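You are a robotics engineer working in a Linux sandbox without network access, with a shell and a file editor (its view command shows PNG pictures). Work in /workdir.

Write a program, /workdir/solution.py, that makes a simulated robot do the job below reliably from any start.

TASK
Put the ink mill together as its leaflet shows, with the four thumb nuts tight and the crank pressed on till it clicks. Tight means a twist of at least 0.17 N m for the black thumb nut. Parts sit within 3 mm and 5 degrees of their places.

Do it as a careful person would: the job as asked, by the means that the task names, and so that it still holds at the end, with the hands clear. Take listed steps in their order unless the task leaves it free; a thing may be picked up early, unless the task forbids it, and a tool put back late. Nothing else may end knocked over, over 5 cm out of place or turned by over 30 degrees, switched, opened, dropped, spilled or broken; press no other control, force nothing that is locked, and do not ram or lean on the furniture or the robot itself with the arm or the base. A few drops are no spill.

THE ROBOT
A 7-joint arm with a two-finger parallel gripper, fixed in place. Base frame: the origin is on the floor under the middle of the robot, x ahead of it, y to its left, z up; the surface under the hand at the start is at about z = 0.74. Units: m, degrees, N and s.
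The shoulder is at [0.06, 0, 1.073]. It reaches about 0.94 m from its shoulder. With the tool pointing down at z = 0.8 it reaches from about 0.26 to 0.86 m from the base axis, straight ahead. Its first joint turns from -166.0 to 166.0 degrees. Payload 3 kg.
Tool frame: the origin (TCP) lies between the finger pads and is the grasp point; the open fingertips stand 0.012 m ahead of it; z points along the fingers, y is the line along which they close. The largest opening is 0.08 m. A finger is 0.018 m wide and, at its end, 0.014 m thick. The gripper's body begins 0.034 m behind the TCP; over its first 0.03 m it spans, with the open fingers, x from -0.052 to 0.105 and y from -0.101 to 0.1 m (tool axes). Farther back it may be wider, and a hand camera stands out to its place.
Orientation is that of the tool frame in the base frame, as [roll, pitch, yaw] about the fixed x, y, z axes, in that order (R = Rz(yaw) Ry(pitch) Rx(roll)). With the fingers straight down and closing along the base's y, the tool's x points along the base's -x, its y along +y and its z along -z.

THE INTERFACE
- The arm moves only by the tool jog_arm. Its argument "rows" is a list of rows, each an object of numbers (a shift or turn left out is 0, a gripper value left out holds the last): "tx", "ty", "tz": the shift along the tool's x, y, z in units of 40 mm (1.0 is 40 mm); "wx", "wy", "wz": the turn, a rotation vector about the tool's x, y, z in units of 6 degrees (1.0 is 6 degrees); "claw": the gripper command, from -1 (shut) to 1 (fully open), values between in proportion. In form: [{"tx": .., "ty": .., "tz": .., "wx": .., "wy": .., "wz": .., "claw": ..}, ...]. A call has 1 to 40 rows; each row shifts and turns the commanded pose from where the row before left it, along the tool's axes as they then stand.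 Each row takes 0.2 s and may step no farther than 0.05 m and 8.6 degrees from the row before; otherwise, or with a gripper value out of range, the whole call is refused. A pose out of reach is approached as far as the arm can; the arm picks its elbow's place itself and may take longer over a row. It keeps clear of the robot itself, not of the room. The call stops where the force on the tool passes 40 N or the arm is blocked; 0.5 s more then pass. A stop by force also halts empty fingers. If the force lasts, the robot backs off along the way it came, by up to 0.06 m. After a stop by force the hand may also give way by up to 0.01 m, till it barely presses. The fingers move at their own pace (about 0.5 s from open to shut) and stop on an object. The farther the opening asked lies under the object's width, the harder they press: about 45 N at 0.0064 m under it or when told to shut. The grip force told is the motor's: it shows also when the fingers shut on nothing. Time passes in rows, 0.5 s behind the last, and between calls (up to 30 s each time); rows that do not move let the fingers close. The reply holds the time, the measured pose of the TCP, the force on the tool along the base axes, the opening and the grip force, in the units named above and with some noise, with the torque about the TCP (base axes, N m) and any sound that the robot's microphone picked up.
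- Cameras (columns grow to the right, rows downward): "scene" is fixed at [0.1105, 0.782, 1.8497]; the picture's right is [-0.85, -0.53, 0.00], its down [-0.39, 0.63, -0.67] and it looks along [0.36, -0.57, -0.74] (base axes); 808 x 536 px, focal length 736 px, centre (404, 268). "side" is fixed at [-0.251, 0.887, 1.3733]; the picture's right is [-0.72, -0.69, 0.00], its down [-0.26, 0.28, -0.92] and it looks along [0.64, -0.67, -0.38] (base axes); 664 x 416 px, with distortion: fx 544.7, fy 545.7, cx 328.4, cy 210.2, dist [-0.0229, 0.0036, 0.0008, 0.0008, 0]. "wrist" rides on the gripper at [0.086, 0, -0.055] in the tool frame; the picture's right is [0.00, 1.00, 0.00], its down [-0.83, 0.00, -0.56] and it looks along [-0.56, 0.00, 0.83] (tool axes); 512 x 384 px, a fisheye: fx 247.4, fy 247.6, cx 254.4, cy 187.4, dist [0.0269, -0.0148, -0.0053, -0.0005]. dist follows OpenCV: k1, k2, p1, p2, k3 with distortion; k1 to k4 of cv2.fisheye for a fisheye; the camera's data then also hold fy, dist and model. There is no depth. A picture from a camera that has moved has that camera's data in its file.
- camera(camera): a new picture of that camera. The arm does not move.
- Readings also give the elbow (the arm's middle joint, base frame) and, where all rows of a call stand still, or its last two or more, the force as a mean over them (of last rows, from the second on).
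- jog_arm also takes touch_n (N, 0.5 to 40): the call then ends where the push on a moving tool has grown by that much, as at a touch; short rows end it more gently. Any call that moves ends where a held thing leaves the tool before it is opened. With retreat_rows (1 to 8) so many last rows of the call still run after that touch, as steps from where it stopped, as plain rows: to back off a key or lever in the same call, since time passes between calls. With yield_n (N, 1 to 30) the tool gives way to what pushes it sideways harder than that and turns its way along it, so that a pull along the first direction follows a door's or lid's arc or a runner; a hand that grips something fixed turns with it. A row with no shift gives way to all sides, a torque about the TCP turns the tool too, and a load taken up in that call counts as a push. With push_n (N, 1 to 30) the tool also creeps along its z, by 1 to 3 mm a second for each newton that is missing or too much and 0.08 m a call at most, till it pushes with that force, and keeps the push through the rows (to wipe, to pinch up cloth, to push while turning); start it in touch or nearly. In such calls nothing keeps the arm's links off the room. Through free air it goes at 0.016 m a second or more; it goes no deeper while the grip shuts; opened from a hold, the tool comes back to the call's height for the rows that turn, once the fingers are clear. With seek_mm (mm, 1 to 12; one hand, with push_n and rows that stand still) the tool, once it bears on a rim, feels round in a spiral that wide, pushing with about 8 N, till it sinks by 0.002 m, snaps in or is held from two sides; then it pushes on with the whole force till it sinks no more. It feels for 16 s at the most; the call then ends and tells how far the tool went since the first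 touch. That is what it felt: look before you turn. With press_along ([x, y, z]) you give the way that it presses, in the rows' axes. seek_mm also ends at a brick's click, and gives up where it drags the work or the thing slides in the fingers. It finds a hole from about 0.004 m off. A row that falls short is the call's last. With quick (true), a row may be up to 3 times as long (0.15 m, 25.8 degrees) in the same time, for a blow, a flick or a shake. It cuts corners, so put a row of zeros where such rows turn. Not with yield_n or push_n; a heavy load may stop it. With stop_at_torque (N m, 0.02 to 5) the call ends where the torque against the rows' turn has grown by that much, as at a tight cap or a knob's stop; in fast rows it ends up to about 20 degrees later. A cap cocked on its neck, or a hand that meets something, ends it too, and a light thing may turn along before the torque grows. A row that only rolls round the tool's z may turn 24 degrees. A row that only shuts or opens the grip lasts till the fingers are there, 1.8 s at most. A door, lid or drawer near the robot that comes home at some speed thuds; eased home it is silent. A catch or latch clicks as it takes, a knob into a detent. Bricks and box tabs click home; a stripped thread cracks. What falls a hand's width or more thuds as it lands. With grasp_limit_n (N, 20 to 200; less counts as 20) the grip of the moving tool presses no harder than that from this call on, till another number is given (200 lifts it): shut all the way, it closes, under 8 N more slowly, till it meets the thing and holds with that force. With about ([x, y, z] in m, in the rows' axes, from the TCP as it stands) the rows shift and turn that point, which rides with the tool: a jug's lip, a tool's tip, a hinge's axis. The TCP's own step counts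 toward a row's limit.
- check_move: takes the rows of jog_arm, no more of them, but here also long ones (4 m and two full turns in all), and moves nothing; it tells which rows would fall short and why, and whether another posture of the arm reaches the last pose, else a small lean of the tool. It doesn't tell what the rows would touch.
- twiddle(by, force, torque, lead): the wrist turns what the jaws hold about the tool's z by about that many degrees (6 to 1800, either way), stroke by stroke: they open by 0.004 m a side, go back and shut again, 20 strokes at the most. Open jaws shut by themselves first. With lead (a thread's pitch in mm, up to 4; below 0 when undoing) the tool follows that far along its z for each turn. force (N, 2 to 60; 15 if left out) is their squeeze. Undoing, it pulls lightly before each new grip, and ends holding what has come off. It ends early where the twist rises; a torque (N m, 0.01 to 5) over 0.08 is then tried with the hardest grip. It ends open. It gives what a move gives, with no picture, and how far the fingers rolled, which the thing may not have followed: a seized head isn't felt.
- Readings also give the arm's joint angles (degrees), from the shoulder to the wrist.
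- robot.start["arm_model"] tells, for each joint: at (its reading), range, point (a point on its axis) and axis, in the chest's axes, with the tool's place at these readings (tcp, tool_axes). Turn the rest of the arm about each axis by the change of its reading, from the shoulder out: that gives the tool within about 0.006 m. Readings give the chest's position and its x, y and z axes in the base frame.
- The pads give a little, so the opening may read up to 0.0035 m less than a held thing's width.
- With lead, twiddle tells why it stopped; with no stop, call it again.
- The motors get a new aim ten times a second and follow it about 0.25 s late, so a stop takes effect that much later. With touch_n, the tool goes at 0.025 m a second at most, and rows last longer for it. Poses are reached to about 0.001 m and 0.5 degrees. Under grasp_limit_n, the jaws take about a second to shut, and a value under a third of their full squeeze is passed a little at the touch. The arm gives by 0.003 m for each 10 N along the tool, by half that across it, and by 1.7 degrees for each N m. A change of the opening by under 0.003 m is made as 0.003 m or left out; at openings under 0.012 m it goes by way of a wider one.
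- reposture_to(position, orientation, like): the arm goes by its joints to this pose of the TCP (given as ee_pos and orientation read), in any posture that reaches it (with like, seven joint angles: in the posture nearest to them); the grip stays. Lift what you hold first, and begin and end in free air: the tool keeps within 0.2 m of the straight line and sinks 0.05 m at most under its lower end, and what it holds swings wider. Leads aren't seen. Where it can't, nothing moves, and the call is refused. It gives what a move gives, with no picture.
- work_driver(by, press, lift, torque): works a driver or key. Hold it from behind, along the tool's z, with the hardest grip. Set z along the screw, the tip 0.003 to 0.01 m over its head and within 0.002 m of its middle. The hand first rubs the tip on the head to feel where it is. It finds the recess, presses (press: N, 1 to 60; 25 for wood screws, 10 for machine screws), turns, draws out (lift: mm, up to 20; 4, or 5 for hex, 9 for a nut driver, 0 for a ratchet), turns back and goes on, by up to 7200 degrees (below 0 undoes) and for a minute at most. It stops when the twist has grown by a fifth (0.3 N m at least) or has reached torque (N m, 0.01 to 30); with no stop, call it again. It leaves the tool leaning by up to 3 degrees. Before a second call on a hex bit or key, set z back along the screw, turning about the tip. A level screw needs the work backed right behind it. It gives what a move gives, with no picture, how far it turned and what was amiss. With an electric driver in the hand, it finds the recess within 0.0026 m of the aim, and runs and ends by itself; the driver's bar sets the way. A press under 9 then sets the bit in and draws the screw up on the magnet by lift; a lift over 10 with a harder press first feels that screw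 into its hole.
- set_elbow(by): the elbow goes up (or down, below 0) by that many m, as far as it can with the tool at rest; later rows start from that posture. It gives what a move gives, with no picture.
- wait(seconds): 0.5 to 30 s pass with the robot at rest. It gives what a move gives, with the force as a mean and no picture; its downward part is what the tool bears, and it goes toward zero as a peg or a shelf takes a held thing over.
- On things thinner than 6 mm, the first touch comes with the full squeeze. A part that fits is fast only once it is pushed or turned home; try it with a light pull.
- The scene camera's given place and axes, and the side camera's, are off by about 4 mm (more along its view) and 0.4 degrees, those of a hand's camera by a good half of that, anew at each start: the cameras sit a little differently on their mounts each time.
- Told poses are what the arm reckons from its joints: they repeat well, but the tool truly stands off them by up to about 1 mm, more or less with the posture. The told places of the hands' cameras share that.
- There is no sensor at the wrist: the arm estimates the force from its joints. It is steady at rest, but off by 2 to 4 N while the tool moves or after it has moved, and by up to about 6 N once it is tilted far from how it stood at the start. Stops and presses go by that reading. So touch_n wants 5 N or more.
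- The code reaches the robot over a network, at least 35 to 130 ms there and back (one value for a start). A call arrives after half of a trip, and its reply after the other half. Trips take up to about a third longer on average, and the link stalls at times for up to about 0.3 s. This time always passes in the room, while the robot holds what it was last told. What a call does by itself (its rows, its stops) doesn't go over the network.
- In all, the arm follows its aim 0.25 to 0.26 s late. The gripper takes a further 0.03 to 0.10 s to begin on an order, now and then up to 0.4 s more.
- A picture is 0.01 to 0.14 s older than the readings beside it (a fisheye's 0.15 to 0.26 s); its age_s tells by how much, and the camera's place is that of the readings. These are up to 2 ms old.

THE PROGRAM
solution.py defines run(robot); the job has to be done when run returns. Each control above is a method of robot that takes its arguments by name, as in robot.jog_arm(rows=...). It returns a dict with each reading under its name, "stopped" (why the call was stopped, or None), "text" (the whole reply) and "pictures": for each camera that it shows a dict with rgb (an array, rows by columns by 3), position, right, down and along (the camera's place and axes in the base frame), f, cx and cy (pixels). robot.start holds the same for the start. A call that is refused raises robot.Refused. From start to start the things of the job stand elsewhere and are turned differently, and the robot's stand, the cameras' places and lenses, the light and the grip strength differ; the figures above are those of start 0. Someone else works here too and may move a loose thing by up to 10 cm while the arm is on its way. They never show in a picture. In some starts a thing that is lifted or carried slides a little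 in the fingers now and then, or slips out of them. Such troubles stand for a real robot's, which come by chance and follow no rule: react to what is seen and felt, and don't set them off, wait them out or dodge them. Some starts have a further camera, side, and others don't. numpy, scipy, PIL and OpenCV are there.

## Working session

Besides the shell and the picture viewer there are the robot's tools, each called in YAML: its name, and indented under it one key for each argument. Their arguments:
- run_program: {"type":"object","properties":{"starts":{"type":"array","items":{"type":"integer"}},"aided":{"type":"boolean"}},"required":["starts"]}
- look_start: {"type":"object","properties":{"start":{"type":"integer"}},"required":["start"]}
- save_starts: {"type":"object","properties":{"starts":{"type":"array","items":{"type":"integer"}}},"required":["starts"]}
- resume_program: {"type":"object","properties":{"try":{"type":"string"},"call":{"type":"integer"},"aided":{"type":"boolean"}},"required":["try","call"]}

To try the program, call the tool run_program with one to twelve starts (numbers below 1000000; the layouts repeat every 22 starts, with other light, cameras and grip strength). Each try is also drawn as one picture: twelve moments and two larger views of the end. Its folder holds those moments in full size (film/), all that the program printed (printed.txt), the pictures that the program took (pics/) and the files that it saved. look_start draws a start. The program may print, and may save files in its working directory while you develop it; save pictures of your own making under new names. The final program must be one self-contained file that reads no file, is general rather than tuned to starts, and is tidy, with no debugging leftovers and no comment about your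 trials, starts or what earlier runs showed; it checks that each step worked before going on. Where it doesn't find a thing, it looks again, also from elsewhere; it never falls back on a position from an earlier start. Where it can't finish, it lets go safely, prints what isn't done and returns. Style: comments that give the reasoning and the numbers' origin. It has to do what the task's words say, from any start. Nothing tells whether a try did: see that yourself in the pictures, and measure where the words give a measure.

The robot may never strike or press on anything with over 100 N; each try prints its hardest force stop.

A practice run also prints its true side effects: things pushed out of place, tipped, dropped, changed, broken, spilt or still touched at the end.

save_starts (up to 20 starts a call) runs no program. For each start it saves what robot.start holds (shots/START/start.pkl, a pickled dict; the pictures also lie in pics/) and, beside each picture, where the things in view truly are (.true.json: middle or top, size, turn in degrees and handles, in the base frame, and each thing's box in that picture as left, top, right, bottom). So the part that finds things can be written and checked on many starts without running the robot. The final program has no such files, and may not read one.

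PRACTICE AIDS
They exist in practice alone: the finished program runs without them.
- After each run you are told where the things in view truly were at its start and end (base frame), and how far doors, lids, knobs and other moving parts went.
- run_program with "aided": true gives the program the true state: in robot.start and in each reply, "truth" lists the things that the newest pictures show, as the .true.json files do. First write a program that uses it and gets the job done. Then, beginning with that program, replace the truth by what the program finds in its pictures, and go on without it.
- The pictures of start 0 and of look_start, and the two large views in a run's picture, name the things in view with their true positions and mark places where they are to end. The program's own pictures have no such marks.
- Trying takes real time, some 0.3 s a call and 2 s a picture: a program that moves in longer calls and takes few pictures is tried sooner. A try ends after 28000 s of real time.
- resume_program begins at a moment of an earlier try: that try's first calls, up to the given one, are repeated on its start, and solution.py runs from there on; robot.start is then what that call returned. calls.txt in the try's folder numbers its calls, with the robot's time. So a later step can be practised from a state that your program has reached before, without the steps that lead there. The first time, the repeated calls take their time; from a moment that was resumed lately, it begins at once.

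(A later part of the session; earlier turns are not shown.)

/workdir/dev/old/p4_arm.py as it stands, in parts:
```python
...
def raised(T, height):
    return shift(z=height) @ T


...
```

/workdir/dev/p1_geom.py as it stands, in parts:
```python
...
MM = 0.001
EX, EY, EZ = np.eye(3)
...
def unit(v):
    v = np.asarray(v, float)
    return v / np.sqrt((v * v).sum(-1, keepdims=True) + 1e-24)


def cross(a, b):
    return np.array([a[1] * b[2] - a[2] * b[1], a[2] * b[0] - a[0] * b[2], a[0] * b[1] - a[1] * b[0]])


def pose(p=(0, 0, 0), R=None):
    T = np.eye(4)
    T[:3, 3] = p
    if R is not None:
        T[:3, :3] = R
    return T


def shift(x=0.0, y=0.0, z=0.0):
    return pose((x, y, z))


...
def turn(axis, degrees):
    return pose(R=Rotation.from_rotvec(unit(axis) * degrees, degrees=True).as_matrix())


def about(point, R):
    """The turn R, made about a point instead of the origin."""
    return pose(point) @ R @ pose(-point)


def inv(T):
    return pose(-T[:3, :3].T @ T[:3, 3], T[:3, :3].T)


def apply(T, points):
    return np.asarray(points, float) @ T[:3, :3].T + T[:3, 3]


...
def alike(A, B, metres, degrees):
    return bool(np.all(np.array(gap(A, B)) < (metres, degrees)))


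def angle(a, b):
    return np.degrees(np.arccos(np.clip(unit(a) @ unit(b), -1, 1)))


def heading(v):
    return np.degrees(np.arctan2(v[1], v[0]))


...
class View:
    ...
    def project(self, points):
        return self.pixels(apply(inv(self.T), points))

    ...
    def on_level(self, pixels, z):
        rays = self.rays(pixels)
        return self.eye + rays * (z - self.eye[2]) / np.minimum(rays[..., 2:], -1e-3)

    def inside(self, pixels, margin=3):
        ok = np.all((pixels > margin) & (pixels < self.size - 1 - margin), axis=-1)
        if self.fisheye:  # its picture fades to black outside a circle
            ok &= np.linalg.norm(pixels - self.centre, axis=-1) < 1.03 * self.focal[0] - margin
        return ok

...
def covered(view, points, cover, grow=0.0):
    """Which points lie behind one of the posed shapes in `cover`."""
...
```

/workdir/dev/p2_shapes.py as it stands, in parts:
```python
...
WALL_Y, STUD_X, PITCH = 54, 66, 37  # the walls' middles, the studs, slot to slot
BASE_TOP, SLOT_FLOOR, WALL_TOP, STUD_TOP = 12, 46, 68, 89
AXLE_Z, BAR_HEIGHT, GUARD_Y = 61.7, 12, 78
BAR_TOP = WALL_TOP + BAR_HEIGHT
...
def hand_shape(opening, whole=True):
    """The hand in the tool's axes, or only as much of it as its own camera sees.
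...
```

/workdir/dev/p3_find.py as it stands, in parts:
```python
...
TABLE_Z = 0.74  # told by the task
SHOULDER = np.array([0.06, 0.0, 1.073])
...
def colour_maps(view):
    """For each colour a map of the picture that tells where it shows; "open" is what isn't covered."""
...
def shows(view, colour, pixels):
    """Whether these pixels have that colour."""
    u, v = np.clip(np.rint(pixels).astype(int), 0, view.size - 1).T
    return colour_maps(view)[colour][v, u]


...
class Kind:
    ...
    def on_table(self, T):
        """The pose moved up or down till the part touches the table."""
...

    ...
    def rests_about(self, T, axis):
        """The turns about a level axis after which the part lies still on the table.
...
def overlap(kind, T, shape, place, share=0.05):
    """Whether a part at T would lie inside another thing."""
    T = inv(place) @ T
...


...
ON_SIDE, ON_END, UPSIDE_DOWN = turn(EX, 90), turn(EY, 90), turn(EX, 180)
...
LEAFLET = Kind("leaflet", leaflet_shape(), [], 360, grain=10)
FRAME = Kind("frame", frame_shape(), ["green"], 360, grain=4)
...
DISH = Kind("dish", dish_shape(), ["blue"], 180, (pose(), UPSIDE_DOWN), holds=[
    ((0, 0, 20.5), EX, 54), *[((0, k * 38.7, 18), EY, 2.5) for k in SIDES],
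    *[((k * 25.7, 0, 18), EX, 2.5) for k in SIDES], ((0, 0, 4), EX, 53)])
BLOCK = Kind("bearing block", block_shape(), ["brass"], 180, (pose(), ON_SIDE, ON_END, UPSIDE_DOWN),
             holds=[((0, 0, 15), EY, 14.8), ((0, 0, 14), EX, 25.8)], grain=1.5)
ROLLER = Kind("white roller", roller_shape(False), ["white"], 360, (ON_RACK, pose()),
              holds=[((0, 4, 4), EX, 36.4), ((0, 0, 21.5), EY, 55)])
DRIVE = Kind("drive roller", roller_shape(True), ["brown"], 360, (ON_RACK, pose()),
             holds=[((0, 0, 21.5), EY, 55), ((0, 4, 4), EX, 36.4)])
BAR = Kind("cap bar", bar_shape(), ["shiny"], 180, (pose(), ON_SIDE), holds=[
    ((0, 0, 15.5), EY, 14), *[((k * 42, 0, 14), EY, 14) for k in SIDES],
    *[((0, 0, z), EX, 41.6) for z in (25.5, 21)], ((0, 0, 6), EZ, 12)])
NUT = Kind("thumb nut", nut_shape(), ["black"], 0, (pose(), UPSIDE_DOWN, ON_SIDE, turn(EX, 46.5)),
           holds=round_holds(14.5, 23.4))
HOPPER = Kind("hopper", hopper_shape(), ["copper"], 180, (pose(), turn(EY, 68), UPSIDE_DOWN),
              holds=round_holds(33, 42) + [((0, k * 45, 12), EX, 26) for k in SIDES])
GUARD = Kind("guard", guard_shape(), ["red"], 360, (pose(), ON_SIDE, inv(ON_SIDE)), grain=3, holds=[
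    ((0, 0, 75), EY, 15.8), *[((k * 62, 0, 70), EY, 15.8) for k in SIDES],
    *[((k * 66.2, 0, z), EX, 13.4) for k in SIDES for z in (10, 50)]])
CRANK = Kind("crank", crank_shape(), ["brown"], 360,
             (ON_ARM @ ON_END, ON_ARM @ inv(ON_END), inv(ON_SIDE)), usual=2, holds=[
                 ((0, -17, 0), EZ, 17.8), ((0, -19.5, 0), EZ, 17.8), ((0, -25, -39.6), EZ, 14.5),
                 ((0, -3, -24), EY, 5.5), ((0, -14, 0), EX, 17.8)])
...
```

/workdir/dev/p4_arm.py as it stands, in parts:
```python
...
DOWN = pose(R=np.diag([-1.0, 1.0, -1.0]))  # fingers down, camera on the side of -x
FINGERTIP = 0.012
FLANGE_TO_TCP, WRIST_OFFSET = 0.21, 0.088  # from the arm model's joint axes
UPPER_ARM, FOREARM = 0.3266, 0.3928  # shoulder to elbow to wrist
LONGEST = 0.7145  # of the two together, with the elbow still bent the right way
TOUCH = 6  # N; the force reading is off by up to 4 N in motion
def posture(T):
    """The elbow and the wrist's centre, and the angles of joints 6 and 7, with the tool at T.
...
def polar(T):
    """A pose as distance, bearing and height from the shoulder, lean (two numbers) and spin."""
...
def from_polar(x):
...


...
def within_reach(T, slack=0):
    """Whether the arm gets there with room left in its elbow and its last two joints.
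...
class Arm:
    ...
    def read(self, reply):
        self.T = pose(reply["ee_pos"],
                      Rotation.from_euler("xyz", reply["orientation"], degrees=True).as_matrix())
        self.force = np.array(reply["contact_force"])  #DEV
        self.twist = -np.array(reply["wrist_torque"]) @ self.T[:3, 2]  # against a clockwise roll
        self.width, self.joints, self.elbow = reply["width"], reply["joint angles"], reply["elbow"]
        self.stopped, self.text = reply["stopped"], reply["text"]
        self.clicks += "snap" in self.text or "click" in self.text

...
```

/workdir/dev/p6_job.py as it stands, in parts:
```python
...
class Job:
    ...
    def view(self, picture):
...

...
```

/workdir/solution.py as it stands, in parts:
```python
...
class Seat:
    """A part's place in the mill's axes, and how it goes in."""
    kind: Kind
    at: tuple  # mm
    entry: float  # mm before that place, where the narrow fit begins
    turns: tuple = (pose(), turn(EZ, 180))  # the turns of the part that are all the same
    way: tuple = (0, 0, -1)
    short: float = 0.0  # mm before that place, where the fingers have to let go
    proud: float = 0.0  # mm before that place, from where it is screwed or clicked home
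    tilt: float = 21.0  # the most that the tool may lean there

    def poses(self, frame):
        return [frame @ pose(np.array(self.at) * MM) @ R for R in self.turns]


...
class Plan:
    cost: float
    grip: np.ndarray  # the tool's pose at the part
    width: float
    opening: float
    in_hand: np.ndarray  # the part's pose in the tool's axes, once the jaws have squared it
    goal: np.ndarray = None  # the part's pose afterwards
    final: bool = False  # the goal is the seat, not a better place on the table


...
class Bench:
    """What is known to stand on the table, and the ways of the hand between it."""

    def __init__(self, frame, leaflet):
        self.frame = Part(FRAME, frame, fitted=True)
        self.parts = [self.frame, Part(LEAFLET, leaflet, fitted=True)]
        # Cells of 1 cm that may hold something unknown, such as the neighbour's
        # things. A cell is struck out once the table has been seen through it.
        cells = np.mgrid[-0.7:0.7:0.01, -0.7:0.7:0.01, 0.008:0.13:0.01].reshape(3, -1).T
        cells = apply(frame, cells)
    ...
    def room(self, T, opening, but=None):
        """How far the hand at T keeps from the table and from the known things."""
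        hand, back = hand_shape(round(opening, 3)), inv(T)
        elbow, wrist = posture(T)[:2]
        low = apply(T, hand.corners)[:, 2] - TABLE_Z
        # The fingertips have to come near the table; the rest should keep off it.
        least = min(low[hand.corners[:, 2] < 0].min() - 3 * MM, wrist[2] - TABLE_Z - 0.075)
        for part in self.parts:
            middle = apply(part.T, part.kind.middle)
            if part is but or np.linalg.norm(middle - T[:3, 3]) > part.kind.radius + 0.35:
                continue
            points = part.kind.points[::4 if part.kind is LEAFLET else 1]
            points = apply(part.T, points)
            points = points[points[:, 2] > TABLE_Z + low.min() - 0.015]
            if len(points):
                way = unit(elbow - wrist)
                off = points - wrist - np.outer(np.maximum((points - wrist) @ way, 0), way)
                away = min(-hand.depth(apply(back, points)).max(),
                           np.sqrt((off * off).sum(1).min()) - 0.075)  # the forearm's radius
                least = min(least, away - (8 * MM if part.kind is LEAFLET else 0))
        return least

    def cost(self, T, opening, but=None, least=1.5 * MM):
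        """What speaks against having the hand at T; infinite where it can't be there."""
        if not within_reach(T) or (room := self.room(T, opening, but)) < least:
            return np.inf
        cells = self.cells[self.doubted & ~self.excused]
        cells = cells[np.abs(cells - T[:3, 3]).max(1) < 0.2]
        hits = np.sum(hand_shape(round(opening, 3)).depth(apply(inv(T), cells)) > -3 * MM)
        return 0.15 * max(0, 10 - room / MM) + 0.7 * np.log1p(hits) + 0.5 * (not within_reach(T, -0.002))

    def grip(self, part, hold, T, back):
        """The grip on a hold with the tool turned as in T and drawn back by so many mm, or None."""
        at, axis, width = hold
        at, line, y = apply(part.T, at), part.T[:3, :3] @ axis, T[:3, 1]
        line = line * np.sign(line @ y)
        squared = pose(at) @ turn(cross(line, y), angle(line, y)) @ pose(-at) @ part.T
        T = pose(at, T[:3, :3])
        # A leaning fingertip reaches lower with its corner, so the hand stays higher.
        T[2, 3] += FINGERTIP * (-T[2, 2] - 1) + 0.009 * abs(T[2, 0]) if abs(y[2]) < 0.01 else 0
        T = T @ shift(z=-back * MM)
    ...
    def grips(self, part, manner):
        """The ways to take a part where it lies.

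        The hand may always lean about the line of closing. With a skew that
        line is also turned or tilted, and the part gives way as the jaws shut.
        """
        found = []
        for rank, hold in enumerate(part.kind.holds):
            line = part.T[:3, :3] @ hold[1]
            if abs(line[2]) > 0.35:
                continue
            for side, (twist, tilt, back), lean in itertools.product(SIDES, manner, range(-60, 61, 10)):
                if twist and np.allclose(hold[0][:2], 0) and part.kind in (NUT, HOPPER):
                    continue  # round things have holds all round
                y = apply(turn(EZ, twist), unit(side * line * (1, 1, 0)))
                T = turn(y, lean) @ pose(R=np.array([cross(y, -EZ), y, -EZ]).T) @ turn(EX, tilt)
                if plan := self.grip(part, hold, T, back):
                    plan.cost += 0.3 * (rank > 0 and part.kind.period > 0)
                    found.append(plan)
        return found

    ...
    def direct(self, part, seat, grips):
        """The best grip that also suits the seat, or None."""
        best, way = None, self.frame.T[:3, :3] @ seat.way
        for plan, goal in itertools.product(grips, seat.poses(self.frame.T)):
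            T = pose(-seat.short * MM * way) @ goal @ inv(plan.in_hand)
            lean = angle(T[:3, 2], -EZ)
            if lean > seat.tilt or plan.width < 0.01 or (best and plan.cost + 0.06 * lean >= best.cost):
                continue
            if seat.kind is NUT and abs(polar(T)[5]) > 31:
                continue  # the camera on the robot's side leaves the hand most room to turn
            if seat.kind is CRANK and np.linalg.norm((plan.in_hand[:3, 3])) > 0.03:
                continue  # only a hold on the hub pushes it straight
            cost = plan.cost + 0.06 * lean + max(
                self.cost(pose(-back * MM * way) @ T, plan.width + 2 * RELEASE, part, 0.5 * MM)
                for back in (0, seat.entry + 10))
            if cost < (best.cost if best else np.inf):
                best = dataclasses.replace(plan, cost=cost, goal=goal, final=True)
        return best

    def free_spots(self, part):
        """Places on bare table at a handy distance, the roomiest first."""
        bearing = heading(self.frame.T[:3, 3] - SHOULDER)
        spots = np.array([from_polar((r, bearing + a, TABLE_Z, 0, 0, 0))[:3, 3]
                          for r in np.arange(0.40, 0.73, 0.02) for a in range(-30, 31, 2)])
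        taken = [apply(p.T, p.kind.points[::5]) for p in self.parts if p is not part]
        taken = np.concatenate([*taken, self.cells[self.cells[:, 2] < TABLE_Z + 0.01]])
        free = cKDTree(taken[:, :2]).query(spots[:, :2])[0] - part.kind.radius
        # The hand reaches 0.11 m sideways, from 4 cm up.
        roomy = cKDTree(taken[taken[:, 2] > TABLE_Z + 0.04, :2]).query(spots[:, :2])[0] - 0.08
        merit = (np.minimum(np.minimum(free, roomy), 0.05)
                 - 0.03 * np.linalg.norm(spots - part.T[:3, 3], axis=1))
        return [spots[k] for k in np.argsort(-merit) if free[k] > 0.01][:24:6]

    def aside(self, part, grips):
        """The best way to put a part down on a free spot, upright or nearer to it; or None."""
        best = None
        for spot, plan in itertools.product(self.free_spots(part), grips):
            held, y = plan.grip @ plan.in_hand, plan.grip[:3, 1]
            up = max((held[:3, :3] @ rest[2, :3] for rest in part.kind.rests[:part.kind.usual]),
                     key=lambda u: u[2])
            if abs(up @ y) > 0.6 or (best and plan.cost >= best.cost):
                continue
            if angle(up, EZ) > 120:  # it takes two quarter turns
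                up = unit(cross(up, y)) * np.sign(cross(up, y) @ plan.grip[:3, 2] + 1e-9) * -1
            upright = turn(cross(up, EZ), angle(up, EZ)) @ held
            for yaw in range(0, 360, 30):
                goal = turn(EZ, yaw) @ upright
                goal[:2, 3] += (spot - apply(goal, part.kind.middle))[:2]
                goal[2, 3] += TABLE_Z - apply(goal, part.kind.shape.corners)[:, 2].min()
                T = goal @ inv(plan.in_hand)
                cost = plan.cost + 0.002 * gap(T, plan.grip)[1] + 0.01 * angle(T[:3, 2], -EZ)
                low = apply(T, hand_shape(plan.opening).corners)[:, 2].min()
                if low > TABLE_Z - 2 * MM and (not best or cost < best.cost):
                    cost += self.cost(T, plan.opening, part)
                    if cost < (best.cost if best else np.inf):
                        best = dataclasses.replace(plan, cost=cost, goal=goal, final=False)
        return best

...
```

```bash
cd /workdir/dev; cat > p5_plan.py <<'E'


# ---------------------------------------------------------------- planning

RELEASE = 3 * MM  # how far each finger backs off a seated part
TALLEST = 0.135  # the finished mill (115 mm) and some air
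LINE_UP = 18  # mm before its narrow fit, where a part stops to be looked at: room for a slide

# Plans are weighed by cost. One point is 7 mm less room than the 10 mm that
# are wanted, or 10 degrees of skew, or 33 degrees of lean.
DETOUR = 5.0  # taking a part twice

# Manners of gripping: by how many degrees the line of closing is turned and
# tilted off the part's own, and by how many mm the hand stays back. The bolder
# ones are for the rim of the arm's reach, and are only tried above a cost.
SQUARE = [(0, 0, 0)]
SKEWED = [(0, 0, 7), (0, 0, 11), *sorted({
    (k * twist, j * tilt, 0) for j in SIDES for k in SIDES for twist, tilt in (
        (0, 8), (0, 16), (0, 24), (0, 32), (15, 0), (15, 12), (15, 24), (30, 0), (30, 12))})]
SHALLOW = [(twist, tilt, 7) for twist in range(-30, 31, 6) for tilt in range(-28, 29, 4)]
MANNERS = ((SQUARE, 0), (SKEWED, 3.5), (SHALLOW, 2 * DETOUR))


@dataclasses.dataclass(eq=False)
class Part:
    kind: Kind
    T: np.ndarray
    mark: float = 1.0
    known: bool = True  # there is no doubt what it is and which way round it lies
    fitted: bool = False  # it is in the mill, or isn't to be moved at all
    jams: int = 0  # how often it wouldn't go in with its present grip
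    detours: int = 0  # how often it was put down, upright, for a new grip
    failed: list = dataclasses.field(default_factory=list)  # grips that didn't work


@dataclasses.dataclass(eq=False)
class Seat:
    """A part's place in the mill's axes, and how it goes in."""
    kind: Kind
    at: tuple  # mm
    entry: float  # mm before that place, where the narrow fit begins
    turns: tuple = (pose(), turn(EZ, 180))  # the turns of the part that are all the same
    way: tuple = (0, 0, -1)
    short: float = 0.0  # mm before that place, where the fingers have to let go
    proud: float = 0.0  # mm before that place, from where it is screwed or clicked home
    tilt: float = 21.0  # the most that the tool may lean there

    def poses(self, frame):
        return [frame @ pose(np.array(self.at) * MM) @ R for R in self.turns]

    def before(self, frame, mm):
        """The shift from the seat to so many mm before it."""
        return pose(-mm * MM * frame[:3, :3] @ self.way)


@dataclasses.dataclass
class Plan:
    part: Part
    cost: float
    grip: np.ndarray  # the tool's pose at the part
    width: float
    opening: float
    in_hand: np.ndarray  # the part's pose in the tool's axes, once the jaws have squared it
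    goal: np.ndarray = None  # the part's pose when it is let go
    rest: np.ndarray = None  # where it then lies on the table; None if the goal is its seat


def leaflet_steps():
    """The seats in the order of the leaflet. The nuts are done up crosswise."""
    rolls = tuple(turn(EY, a) for a in range(-40, 41, 10))
    spins = tuple(turn(EZ, a) for a in range(0, 360, 30))
    return [
        Seat(DISH, (-PITCH, 0, BASE_TOP), 7, short=0.5),  # the fingers meet the ribs round it
        *[Seat(BLOCK, (x, k * WALL_Y, SLOT_FLOOR), WALL_TOP - SLOT_FLOOR)
          for k in SIDES for x in (PITCH, 0, -PITCH)],
        *[Seat(ROLLER, (x, 0, AXLE_Z), 14, rolls) for x in (PITCH, -PITCH)],
        Seat(DRIVE, (0, 0, AXLE_Z), 14, rolls),
        Seat(BAR, (0, -WALL_Y, WALL_TOP), STUD_TOP - WALL_TOP),
        Seat(BAR, (0, WALL_Y, WALL_TOP), STUD_TOP - WALL_TOP, short=10.5),  # a finger meets the gears
        *[Seat(NUT, (j * STUD_X, k * WALL_Y, BAR_TOP), STUD_TOP - BAR_TOP, spins, proud=7, tilt=4)
          for j, k in ((-1, -1), (1, 1), (1, -1), (-1, 1))],
        Seat(HOPPER, (PITCH / 2, 0, BAR_TOP), 10),
        Seat(GUARD, (0, GUARD_Y, BASE_TOP), 20, (pose(),), short=10),  # a finger meets the bar
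        Seat(CRANK, (0, -68, AXLE_Z), 15, (ON_END, inv(ON_END), pose()), way=(0, 1, 0), proud=7),
    ]


def cheapest(plans):
    return min(filter(None, plans), key=lambda plan: plan.cost, default=None)


def on_pads(kind, in_hand, depth, slope):
    """Whether both pads lie that deep on skin that slopes toward the hand by less than `slope`."""
    skin, normals = apply(in_hand, kind.skin), kind.normals @ in_hand[:3, :3].T
    facing = normals[(np.abs(skin[:, 0]) < 0.009) & (skin[:, 2] < FINGERTIP - depth)
                     & (normals[:, 2] > -slope), 1]
    return np.any(facing > 0.6) and np.any(facing < -0.6)


def releases(plan):
    """Ways to let a held part go over the table: the cost, its pose then, and its pose at rest.

    Near the table the hand can't lean far. So a part that is being stood up
    may be let go a little early and a little high, to topple the rest of the way.
    """
    kind, y, hand = plan.part.kind, plan.grip[:3, 1], hand_shape(plan.opening).corners
    level = unit(y * (1, 1, 0))
    held = turn(cross(y, level), angle(y, level)) @ plan.grip @ plan.in_hand
    for low, below, above in kind.rests_about(held, level):
        rest = kind.on_table(turn(level, low) @ held)
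        if min(below, above) < 4 or angle((rest @ inv(plan.in_hand))[:3, 2], -EZ) > 80:
            continue
        for early in range(-20, 21, 5):
            if -below / 2 <= early <= above / 2:
                goal = kind.on_table(about(apply(rest, kind.centre), turn(level, early)) @ rest)
                T = goal @ inv(plan.in_hand)
                lean, least = angle(T[:3, 2], -EZ), TABLE_Z + np.where(hand[:, 2] < 0, 5, 0.5) * MM
                drop = max(0, np.max(least - apply(T, hand)[:, 2]))
                if drop < 0.01 and lean < 61:
                    cost = 0.11 * kind.tilt(rest) + 0.06 * abs(early) + 0.3 * drop / MM + 0.01 * lean
                    yield cost, raised(goal, drop), rest


class Bench:
    """What is known to stand on the table, and the ways of the hand between it."""

    def __init__(self, frame, leaflet):
        self.frame, self.leaflet = Part(FRAME, frame, fitted=True), Part(LEAFLET, leaflet, fitted=True)
        self.parts = [self.frame, self.leaflet]
        # Cells of 1 cm that may hold something unknown, such as the neighbour's
        # things. A cell is struck out once the table has been seen through it.
        cells = np.mgrid[-0.7:0.7:0.01, -0.7:0.7:0.01, 0.008:0.13:0.01].reshape(3, -1).T
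        cells = apply(frame, cells)
        self.cells = cells[np.linalg.norm(cells[:, :2] - SHOULDER[:2], axis=1) < 1.0]
        self.doubted = np.zeros(len(self.cells), bool)  # it was seen, and not clear
        self.excused = np.zeros(len(self.cells), bool)  # it was seen against a known thing

    def cover(self, but=None):
        return [(p.kind.shape, p.T) for p in self.parts if p is not but]

    def loose(self, kind=None, known=None):
        """The parts that aren't fitted yet, the likeliest first."""
        return sorted((p for p in self.parts if not p.fitted
                       and kind in (None, p.kind) and known in (None, p.known)), key=lambda p: -p.mark)

    def carve(self, view):
        grid = view.grid(4)
        known = covered(view, view.on_level(grid.reshape(-1, 2), TABLE_Z), self.cover(), 5 * MM)
        known = cv2.resize(np.float32(known).reshape(grid.shape[:2]), tuple(view.size)) > 0
        clear = cv2.erode(np.uint8(colour_maps(view)["table"]), np.ones((2, 2), np.uint8)) > 0
        pixels = view.project(self.cells)
        seen = view.inside(pixels) & shows(view, "open", pixels)
        u, v = np.clip(np.rint(pixels).astype(int), 0, view.size - 1).T
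        keep = ~(seen & clear[v, u] & ~known[v, u])
        self.cells, self.doubted = self.cells[keep], (self.doubted | seen)[keep]
        self.excused = (self.excused | seen & known[v, u])[keep]

    def room(self, T, opening, but=None):
        """How far the hand at T keeps from the table and from the known things."""
        hand, back = hand_shape(round(opening, 3)), inv(T)
        elbow, wrist = posture(T)[:2]
        low = apply(T, hand.corners)[:, 2] - TABLE_Z
        # The fingertips have to come near the table; the rest should keep off it.
        least = min(low[hand.corners[:, 2] < 0].min() - 3 * MM, wrist[2] - TABLE_Z - FOREARM_RADIUS)
        for part in self.parts:
            middle = apply(part.T, part.kind.middle)
            if part is but or np.linalg.norm(middle - T[:3, 3]) > part.kind.radius + 0.35:
                continue
            points = apply(part.T, part.kind.points[::4 if part is self.leaflet else 1])
            points = points[points[:, 2] > TABLE_Z + low.min() - 0.015]
            if len(points):
                way = unit(elbow - wrist)
                off = points - wrist - np.outer(np.maximum((points - wrist) @ way, 0), way)
                away = min(-hand.depth(apply(back, points)).max(),
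                           np.sqrt((off * off).sum(1).min()) - FOREARM_RADIUS)
                least = min(least, away - 8 * MM * (part is self.leaflet))  # seen from afar only
        return least

    def cost(self, T, opening, but=None, least=1.5 * MM):
        """What speaks against having the hand at T; infinite where it can't be there."""
        if not within_reach(T) or (room := self.room(T, opening, but)) < least:
            return np.inf
        cells = self.cells[self.doubted & ~self.excused]
        cells = cells[np.abs(cells - T[:3, 3]).max(1) < 0.2]
        hits = np.sum(hand_shape(round(opening, 3)).depth(apply(inv(T), cells)) > -3 * MM)
        return 0.15 * max(0, 10 - room / MM) + 0.7 * np.log1p(hits) + 0.5 * (not within_reach(T, -1))

    def grip(self, part, hold, T, back):
        """The grip on a hold with the tool turned as in T and drawn back by so many mm, or None."""
        kind, (at, axis, width) = part.kind, hold
        at, line, y = apply(part.T, at), part.T[:3, :3] @ axis, T[:3, 1]
        line = line * np.sign(line @ y)
        skew, level = angle(line, y), abs(y[2]) < 0.01
        squared = about(at, turn(cross(line, y), skew)) @ part.T
        # A leaning fingertip reaches lower with its corner, so the hand stays higher.
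        higher = level * (FINGERTIP * (-T[2, 2] - 1) + 0.009 * abs(T[2, 0]))
        T = raised(pose(at, T[:3, :3]), higher) @ shift(z=-back * MM)
        if not within_reach(raised(T, 0.01)) or any(alike(T, B, 0.015, 15) for B in part.failed):
            return None
        skin = apply(inv(T) @ part.T, kind.skin)
        between = skin[(np.abs(skin[:, 0]) < 0.01) & (skin[:, 2] < FINGERTIP)
                       & (np.abs(skin[:, 1]) < width / 2 + 0.012), 1]
        needed = width if skew < 1 else 2 * np.abs(between).max(initial=width / 2)
        for play in (7 * MM, 4 * MM, 2.5 * MM):
            opening = round(min(max(needed + 2 * play, 0.013), 0.08), 3)
            hand, depth = hand_shape(opening), min(3 * MM, width)
            low = apply(T, hand.corners[hand.corners[:, 2] > 0])[:, 2].min()
            grip = T @ shift(z=max(TABLE_Z + 2 * MM - low, 0) / T[2, 2])
            lying, in_hand = inv(grip) @ part.T, inv(grip) @ squared
            # A round thing that is held above its middle would be squeezed out.
            if not (on_pads(kind, lying, depth, 1) and on_pads(kind, in_hand, depth, 0.1)):
                continue
            # The dish's shape is solid, so a finger inside its thin wall isn't tested.
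            if width > 3 * MM and hand.depth(apply(lying, kind.points)).max() > -MM:
                continue
            cost = self.cost(grip, opening, part) + 0.1 * (7 - play / MM)
            if cost < np.inf:
                if level and skew > 3 and any(overlap(kind, squared, *c, 0) for c in self.cover(part)):
                    return None
                cost += 0.03 * angle(T[:3, 2], -EZ) + 0.1 * skew + 0.2 * back
                return Plan(part, cost, grip, width, opening, in_hand)
        return None

    def grips(self, part, manner):
        """The ways to take a part where it lies.

        The hand may always lean about the line of closing. With a skew that
        line is also turned or tilted, and the part gives way as the jaws shut.
        """
        found = []
        for rank, hold in enumerate(part.kind.holds):
            line = part.T[:3, :3] @ hold[1]
            if abs(line[2]) > 0.35:
                continue
            all_round = part.kind in (NUT, HOPPER) and not hold[0][:2].any() and abs(part.T[2, 2]) > 0.9
            for side, (twist, tilt, back), lean in itertools.product(SIDES, manner, range(-60, 61, 10)):
                if twist and all_round:
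                    continue
                y = apply(turn(EZ, twist), unit(side * line * (1, 1, 0)))
                T = turn(y, lean) @ pose(R=np.array([cross(y, -EZ), y, -EZ]).T) @ turn(EX, tilt)
                if plan := self.grip(part, hold, T, back):
                    plan.cost += 0.3 * (rank > 0 and not all_round)
                    found.append(plan)
        return found

    def direct(self, seat, grips):
        """The best grip that also suits the seat, or None."""
        best, frame = None, self.frame.T
        for plan, goal in itertools.product(grips, seat.poses(frame)):
            T = seat.before(frame, seat.short) @ goal @ inv(plan.in_hand)
            lean = angle(T[:3, 2], -EZ)
            cost = plan.cost + 0.06 * lean
            if lean > seat.tilt or plan.width < 0.01 or (best and cost >= best.cost):
                continue
            # A nut has to turn about the tool's axis, and the hand has most
            # room for that with its camera on the robot's side.
            if seat.kind is NUT and (np.hypot(*plan.in_hand[:2, 3]) > 2.5 * MM or abs(polar(T)[5]) > 31):
                continue
            if seat.kind is CRANK and np.linalg.norm(plan.in_hand[:3, 3]) > 0.03:
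                continue  # only a hold on the hub pushes it straight
            cost += max(self.cost(seat.before(frame, mm) @ T, plan.width + 2 * RELEASE, plan.part, MM / 2)
                        for mm in (0, seat.entry + LINE_UP - seat.short))
            if cost < (best.cost if best else np.inf):
                best = dataclasses.replace(plan, cost=cost, goal=goal, rest=None)
        return best

    def free_spots(self, part):
        """Places on bare table at a handy distance, the roomiest first."""
        bearing = heading(self.frame.T[:3, 3] - SHOULDER)
        spots = np.array([from_polar((r, bearing + a, TABLE_Z, 0, 0, 0))[:3, 3]
                          for r in np.arange(0.40, 0.73, 0.02) for a in range(-30, 31, 2)])
        taken = [apply(p.T, p.kind.points[::5]) for p in self.parts if p is not part]
        taken = np.concatenate([*taken, self.cells[self.cells[:, 2] < TABLE_Z + 0.01]])
        free = cKDTree(taken[:, :2]).query(spots[:, :2])[0] - part.kind.radius
        # The hand reaches 0.11 m sideways, from 4 cm up.
        roomy = cKDTree(taken[taken[:, 2] > TABLE_Z + 0.04, :2]).query(spots[:, :2])[0] - 0.08
        merit = (np.minimum(np.minimum(free, roomy), 0.05)
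                 - 0.03 * np.linalg.norm(spots - part.T[:3, 3], axis=1))
        return [spots[k] for k in np.argsort(-merit) if free[k] > 0.01][:24:6]

    def aside(self, seat, grips):
        """The best way to put a part down on a free spot, upright or nearer to it; or None.

        If it can, it is left turned as in its seat, so that the next grip suits both.
        """
        if not grips:
            return None
        best, part = None, grips[0].part
        ways = sorted(((plan.cost + cost + DETOUR * (1 + part.detours), plan, goal, rest)
                       for plan in grips for cost, goal, rest in releases(plan)), key=lambda w: w[0])
        wanted = [T[:3, :3] for T in seat.poses(self.frame.T)] if seat.kind is part.kind else []
        for (least, plan, goal, rest), spot, yaw in itertools.product(
                ways[:60], self.free_spots(part), range(0, 360, 30)):
            if best and least >= best.cost:
                break
            there = shift(*spot[:2]) @ turn(EZ, yaw) @ shift(*-apply(rest, part.kind.middle)[:2])
            goal, rest = there @ goal, there @ rest
            cost = least + 0.001 * min(yaw, 360 - yaw) + 0.25 * min(
                (3 - np.sum(R * rest[:3, :3]) for R in wanted), default=0)
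            if not best or cost < best.cost:
                cost += self.cost(goal @ inv(plan.in_hand), plan.opening, part)
                if cost < (best.cost if best else np.inf):
                    best = dataclasses.replace(plan, cost=cost, goal=goal, rest=rest)
        return best

    def plan(self, parts, seat, near=None):
        """Takes one of the parts straight to the seat if that is handy, else to a better place first.

        Grips `near` the given one are preferred, so that the hand doesn't waver.
        """
        best = None
        for manner, above in MANNERS:
            if best and best.cost < above:
                break
            grips = [self.grips(part, manner) for part in parts]
            for plan in itertools.chain(*grips):
                plan.cost += near is not None and not alike(plan.grip, near, 0.015, 12)
            fitting = [plan for plan in itertools.chain(*grips) if plan.part.kind is seat.kind]
            best = cheapest([best, self.direct(seat, sorted(fitting, key=lambda plan: plan.cost))])
            if not best or best.cost > DETOUR:
                best = cheapest([best, *(self.aside(seat, some) for some in grips)])
        return best

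    def make_way(self, part, seat):
        """A plan to move a neighbour that keeps the hand from the part, or None."""
        plans = []
        for other in self.loose(known=True):
            apart = np.linalg.norm((other.T - part.T)[:2, 3]) - other.kind.radius - part.kind.radius
            if other is not part and apart < 0.08:
                self.parts.remove(other)
                freed = self.grips(part, SQUARE) or self.grips(part, SKEWED)
                self.parts.append(other)
                if freed:
                    plans.append(self.plan([other], seat))
        return cheapest(plans)

    def viewpoint(self, part, turns):
        """A free pose from which the camera sees a part close up, from one of these sides of it."""
        x, y, _ = apply(part.T, part.kind.middle)
        top, stops = apply(part.T, part.kind.shape.corners)[:, 2].max(), []
        for a, up, pull in itertools.product(turns, (0.05, 0.09, 0.14), np.arange(0, 0.25, 0.04)):
            T = shift(x, y, top + up) @ turn(EZ, heading(part.T[:3, 0]) + a) @ shift(-0.035) @ DOWN
            T = from_polar(polar(T) - (pull, 0, 0, 0, 0, 0))
            stops.append((self.cost(T, 0.08, least=0.01) + 20 * (up + pull), T))
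        cost, T = min(stops, key=lambda stop: stop[0])
        return T if cost < np.inf else None

    def route(self, A, B, opening, held=None):
        """Rows from A to B: up, across in an arc round the robot, and down; or None.

        The way is drawn in toward the robot or raised till it has room. `held` is a plan.
        """
        load = apply(held.in_hand, held.part.kind.shape.corners) if held else np.zeros((1, 3))
        hang = max(FINGERTIP, *(np.max(T[2, 3] - apply(T, load)[:, 2]) for T in (A, B)))
        a, b, best = polar(A), polar(B), None
        tries = [(0, 0)] if alike(A, B, 0.03, 20) else []
        tries += [(TABLE_Z + TALLEST + hang + more, pull)
                  for more in (0, 0.06) for pull in (0, 0.06, 0.12, 0.2)]
        for height, pull in tries:
            stops, poses = [a, b], []
            if height:
                tops = [np.r_[x[:2], max(height, min(a[2], b[2])), x[3:]] for x in (a, b)]
                inner = [np.r_[max(x[0] - pull, min(x[0], 0.4)), x[1:]] for x in tops]
                stops = [a, tops[0], *inner, tops[1], b]
            for x, y in zip(stops, stops[1:]):
                change = np.abs(y - x)
                far = np.linalg.norm([change[0], max(x[0], y[0]) * np.radians(change[1]), change[2]])
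                turned = abs(y[1] + y[5] - x[1] - x[5]) + np.hypot(*change[3:5]) + 0.8 * change[1]
                n = int(np.ceil(max(far / 0.035, turned / 7.5) - 0.01))  # within a row's limits
                poses += [from_polar(x + (y - x) * (k + 1) / n) for k in range(n)]
            room = 0.012
            for T in poses[:-1]:
                if T[2, 3] > height - MM:
                    room = min(room, self.room(T, opening, held and held.part),
                               -LEAFLET.shape.depth(apply(inv(self.leaflet.T) @ T, load)).max(),
                               1 if within_reach(T, 1) else -1)
            if not best or room > best[0]:
                best = room, poses
            if room >= 0.012:
                break
        return [*best[1], B] if best[0] > 0 else None
E
python - <<'E'
s=open('/workdir/dev/p4_arm.py').read()
s=s.replace('''FINGERTIP = 0.012
''','''FINGERTIP = 0.012  # beyond the TCP
''').replace('''LONGEST = 0.7145''','''FOREARM_RADIUS = 0.075  # from the fixed cameras' pictures, with some air
LONGEST = 0.7145''').replace('''self.width, self.joints, self.elbow = reply["width"], reply["joint angles"], reply["elbow"]''','''self.width, self.elbow = reply["width"], reply["elbow"]''')
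open('/workdir/dev/p4_arm.py','w').write(s)
E
```

```text
(no output)
```

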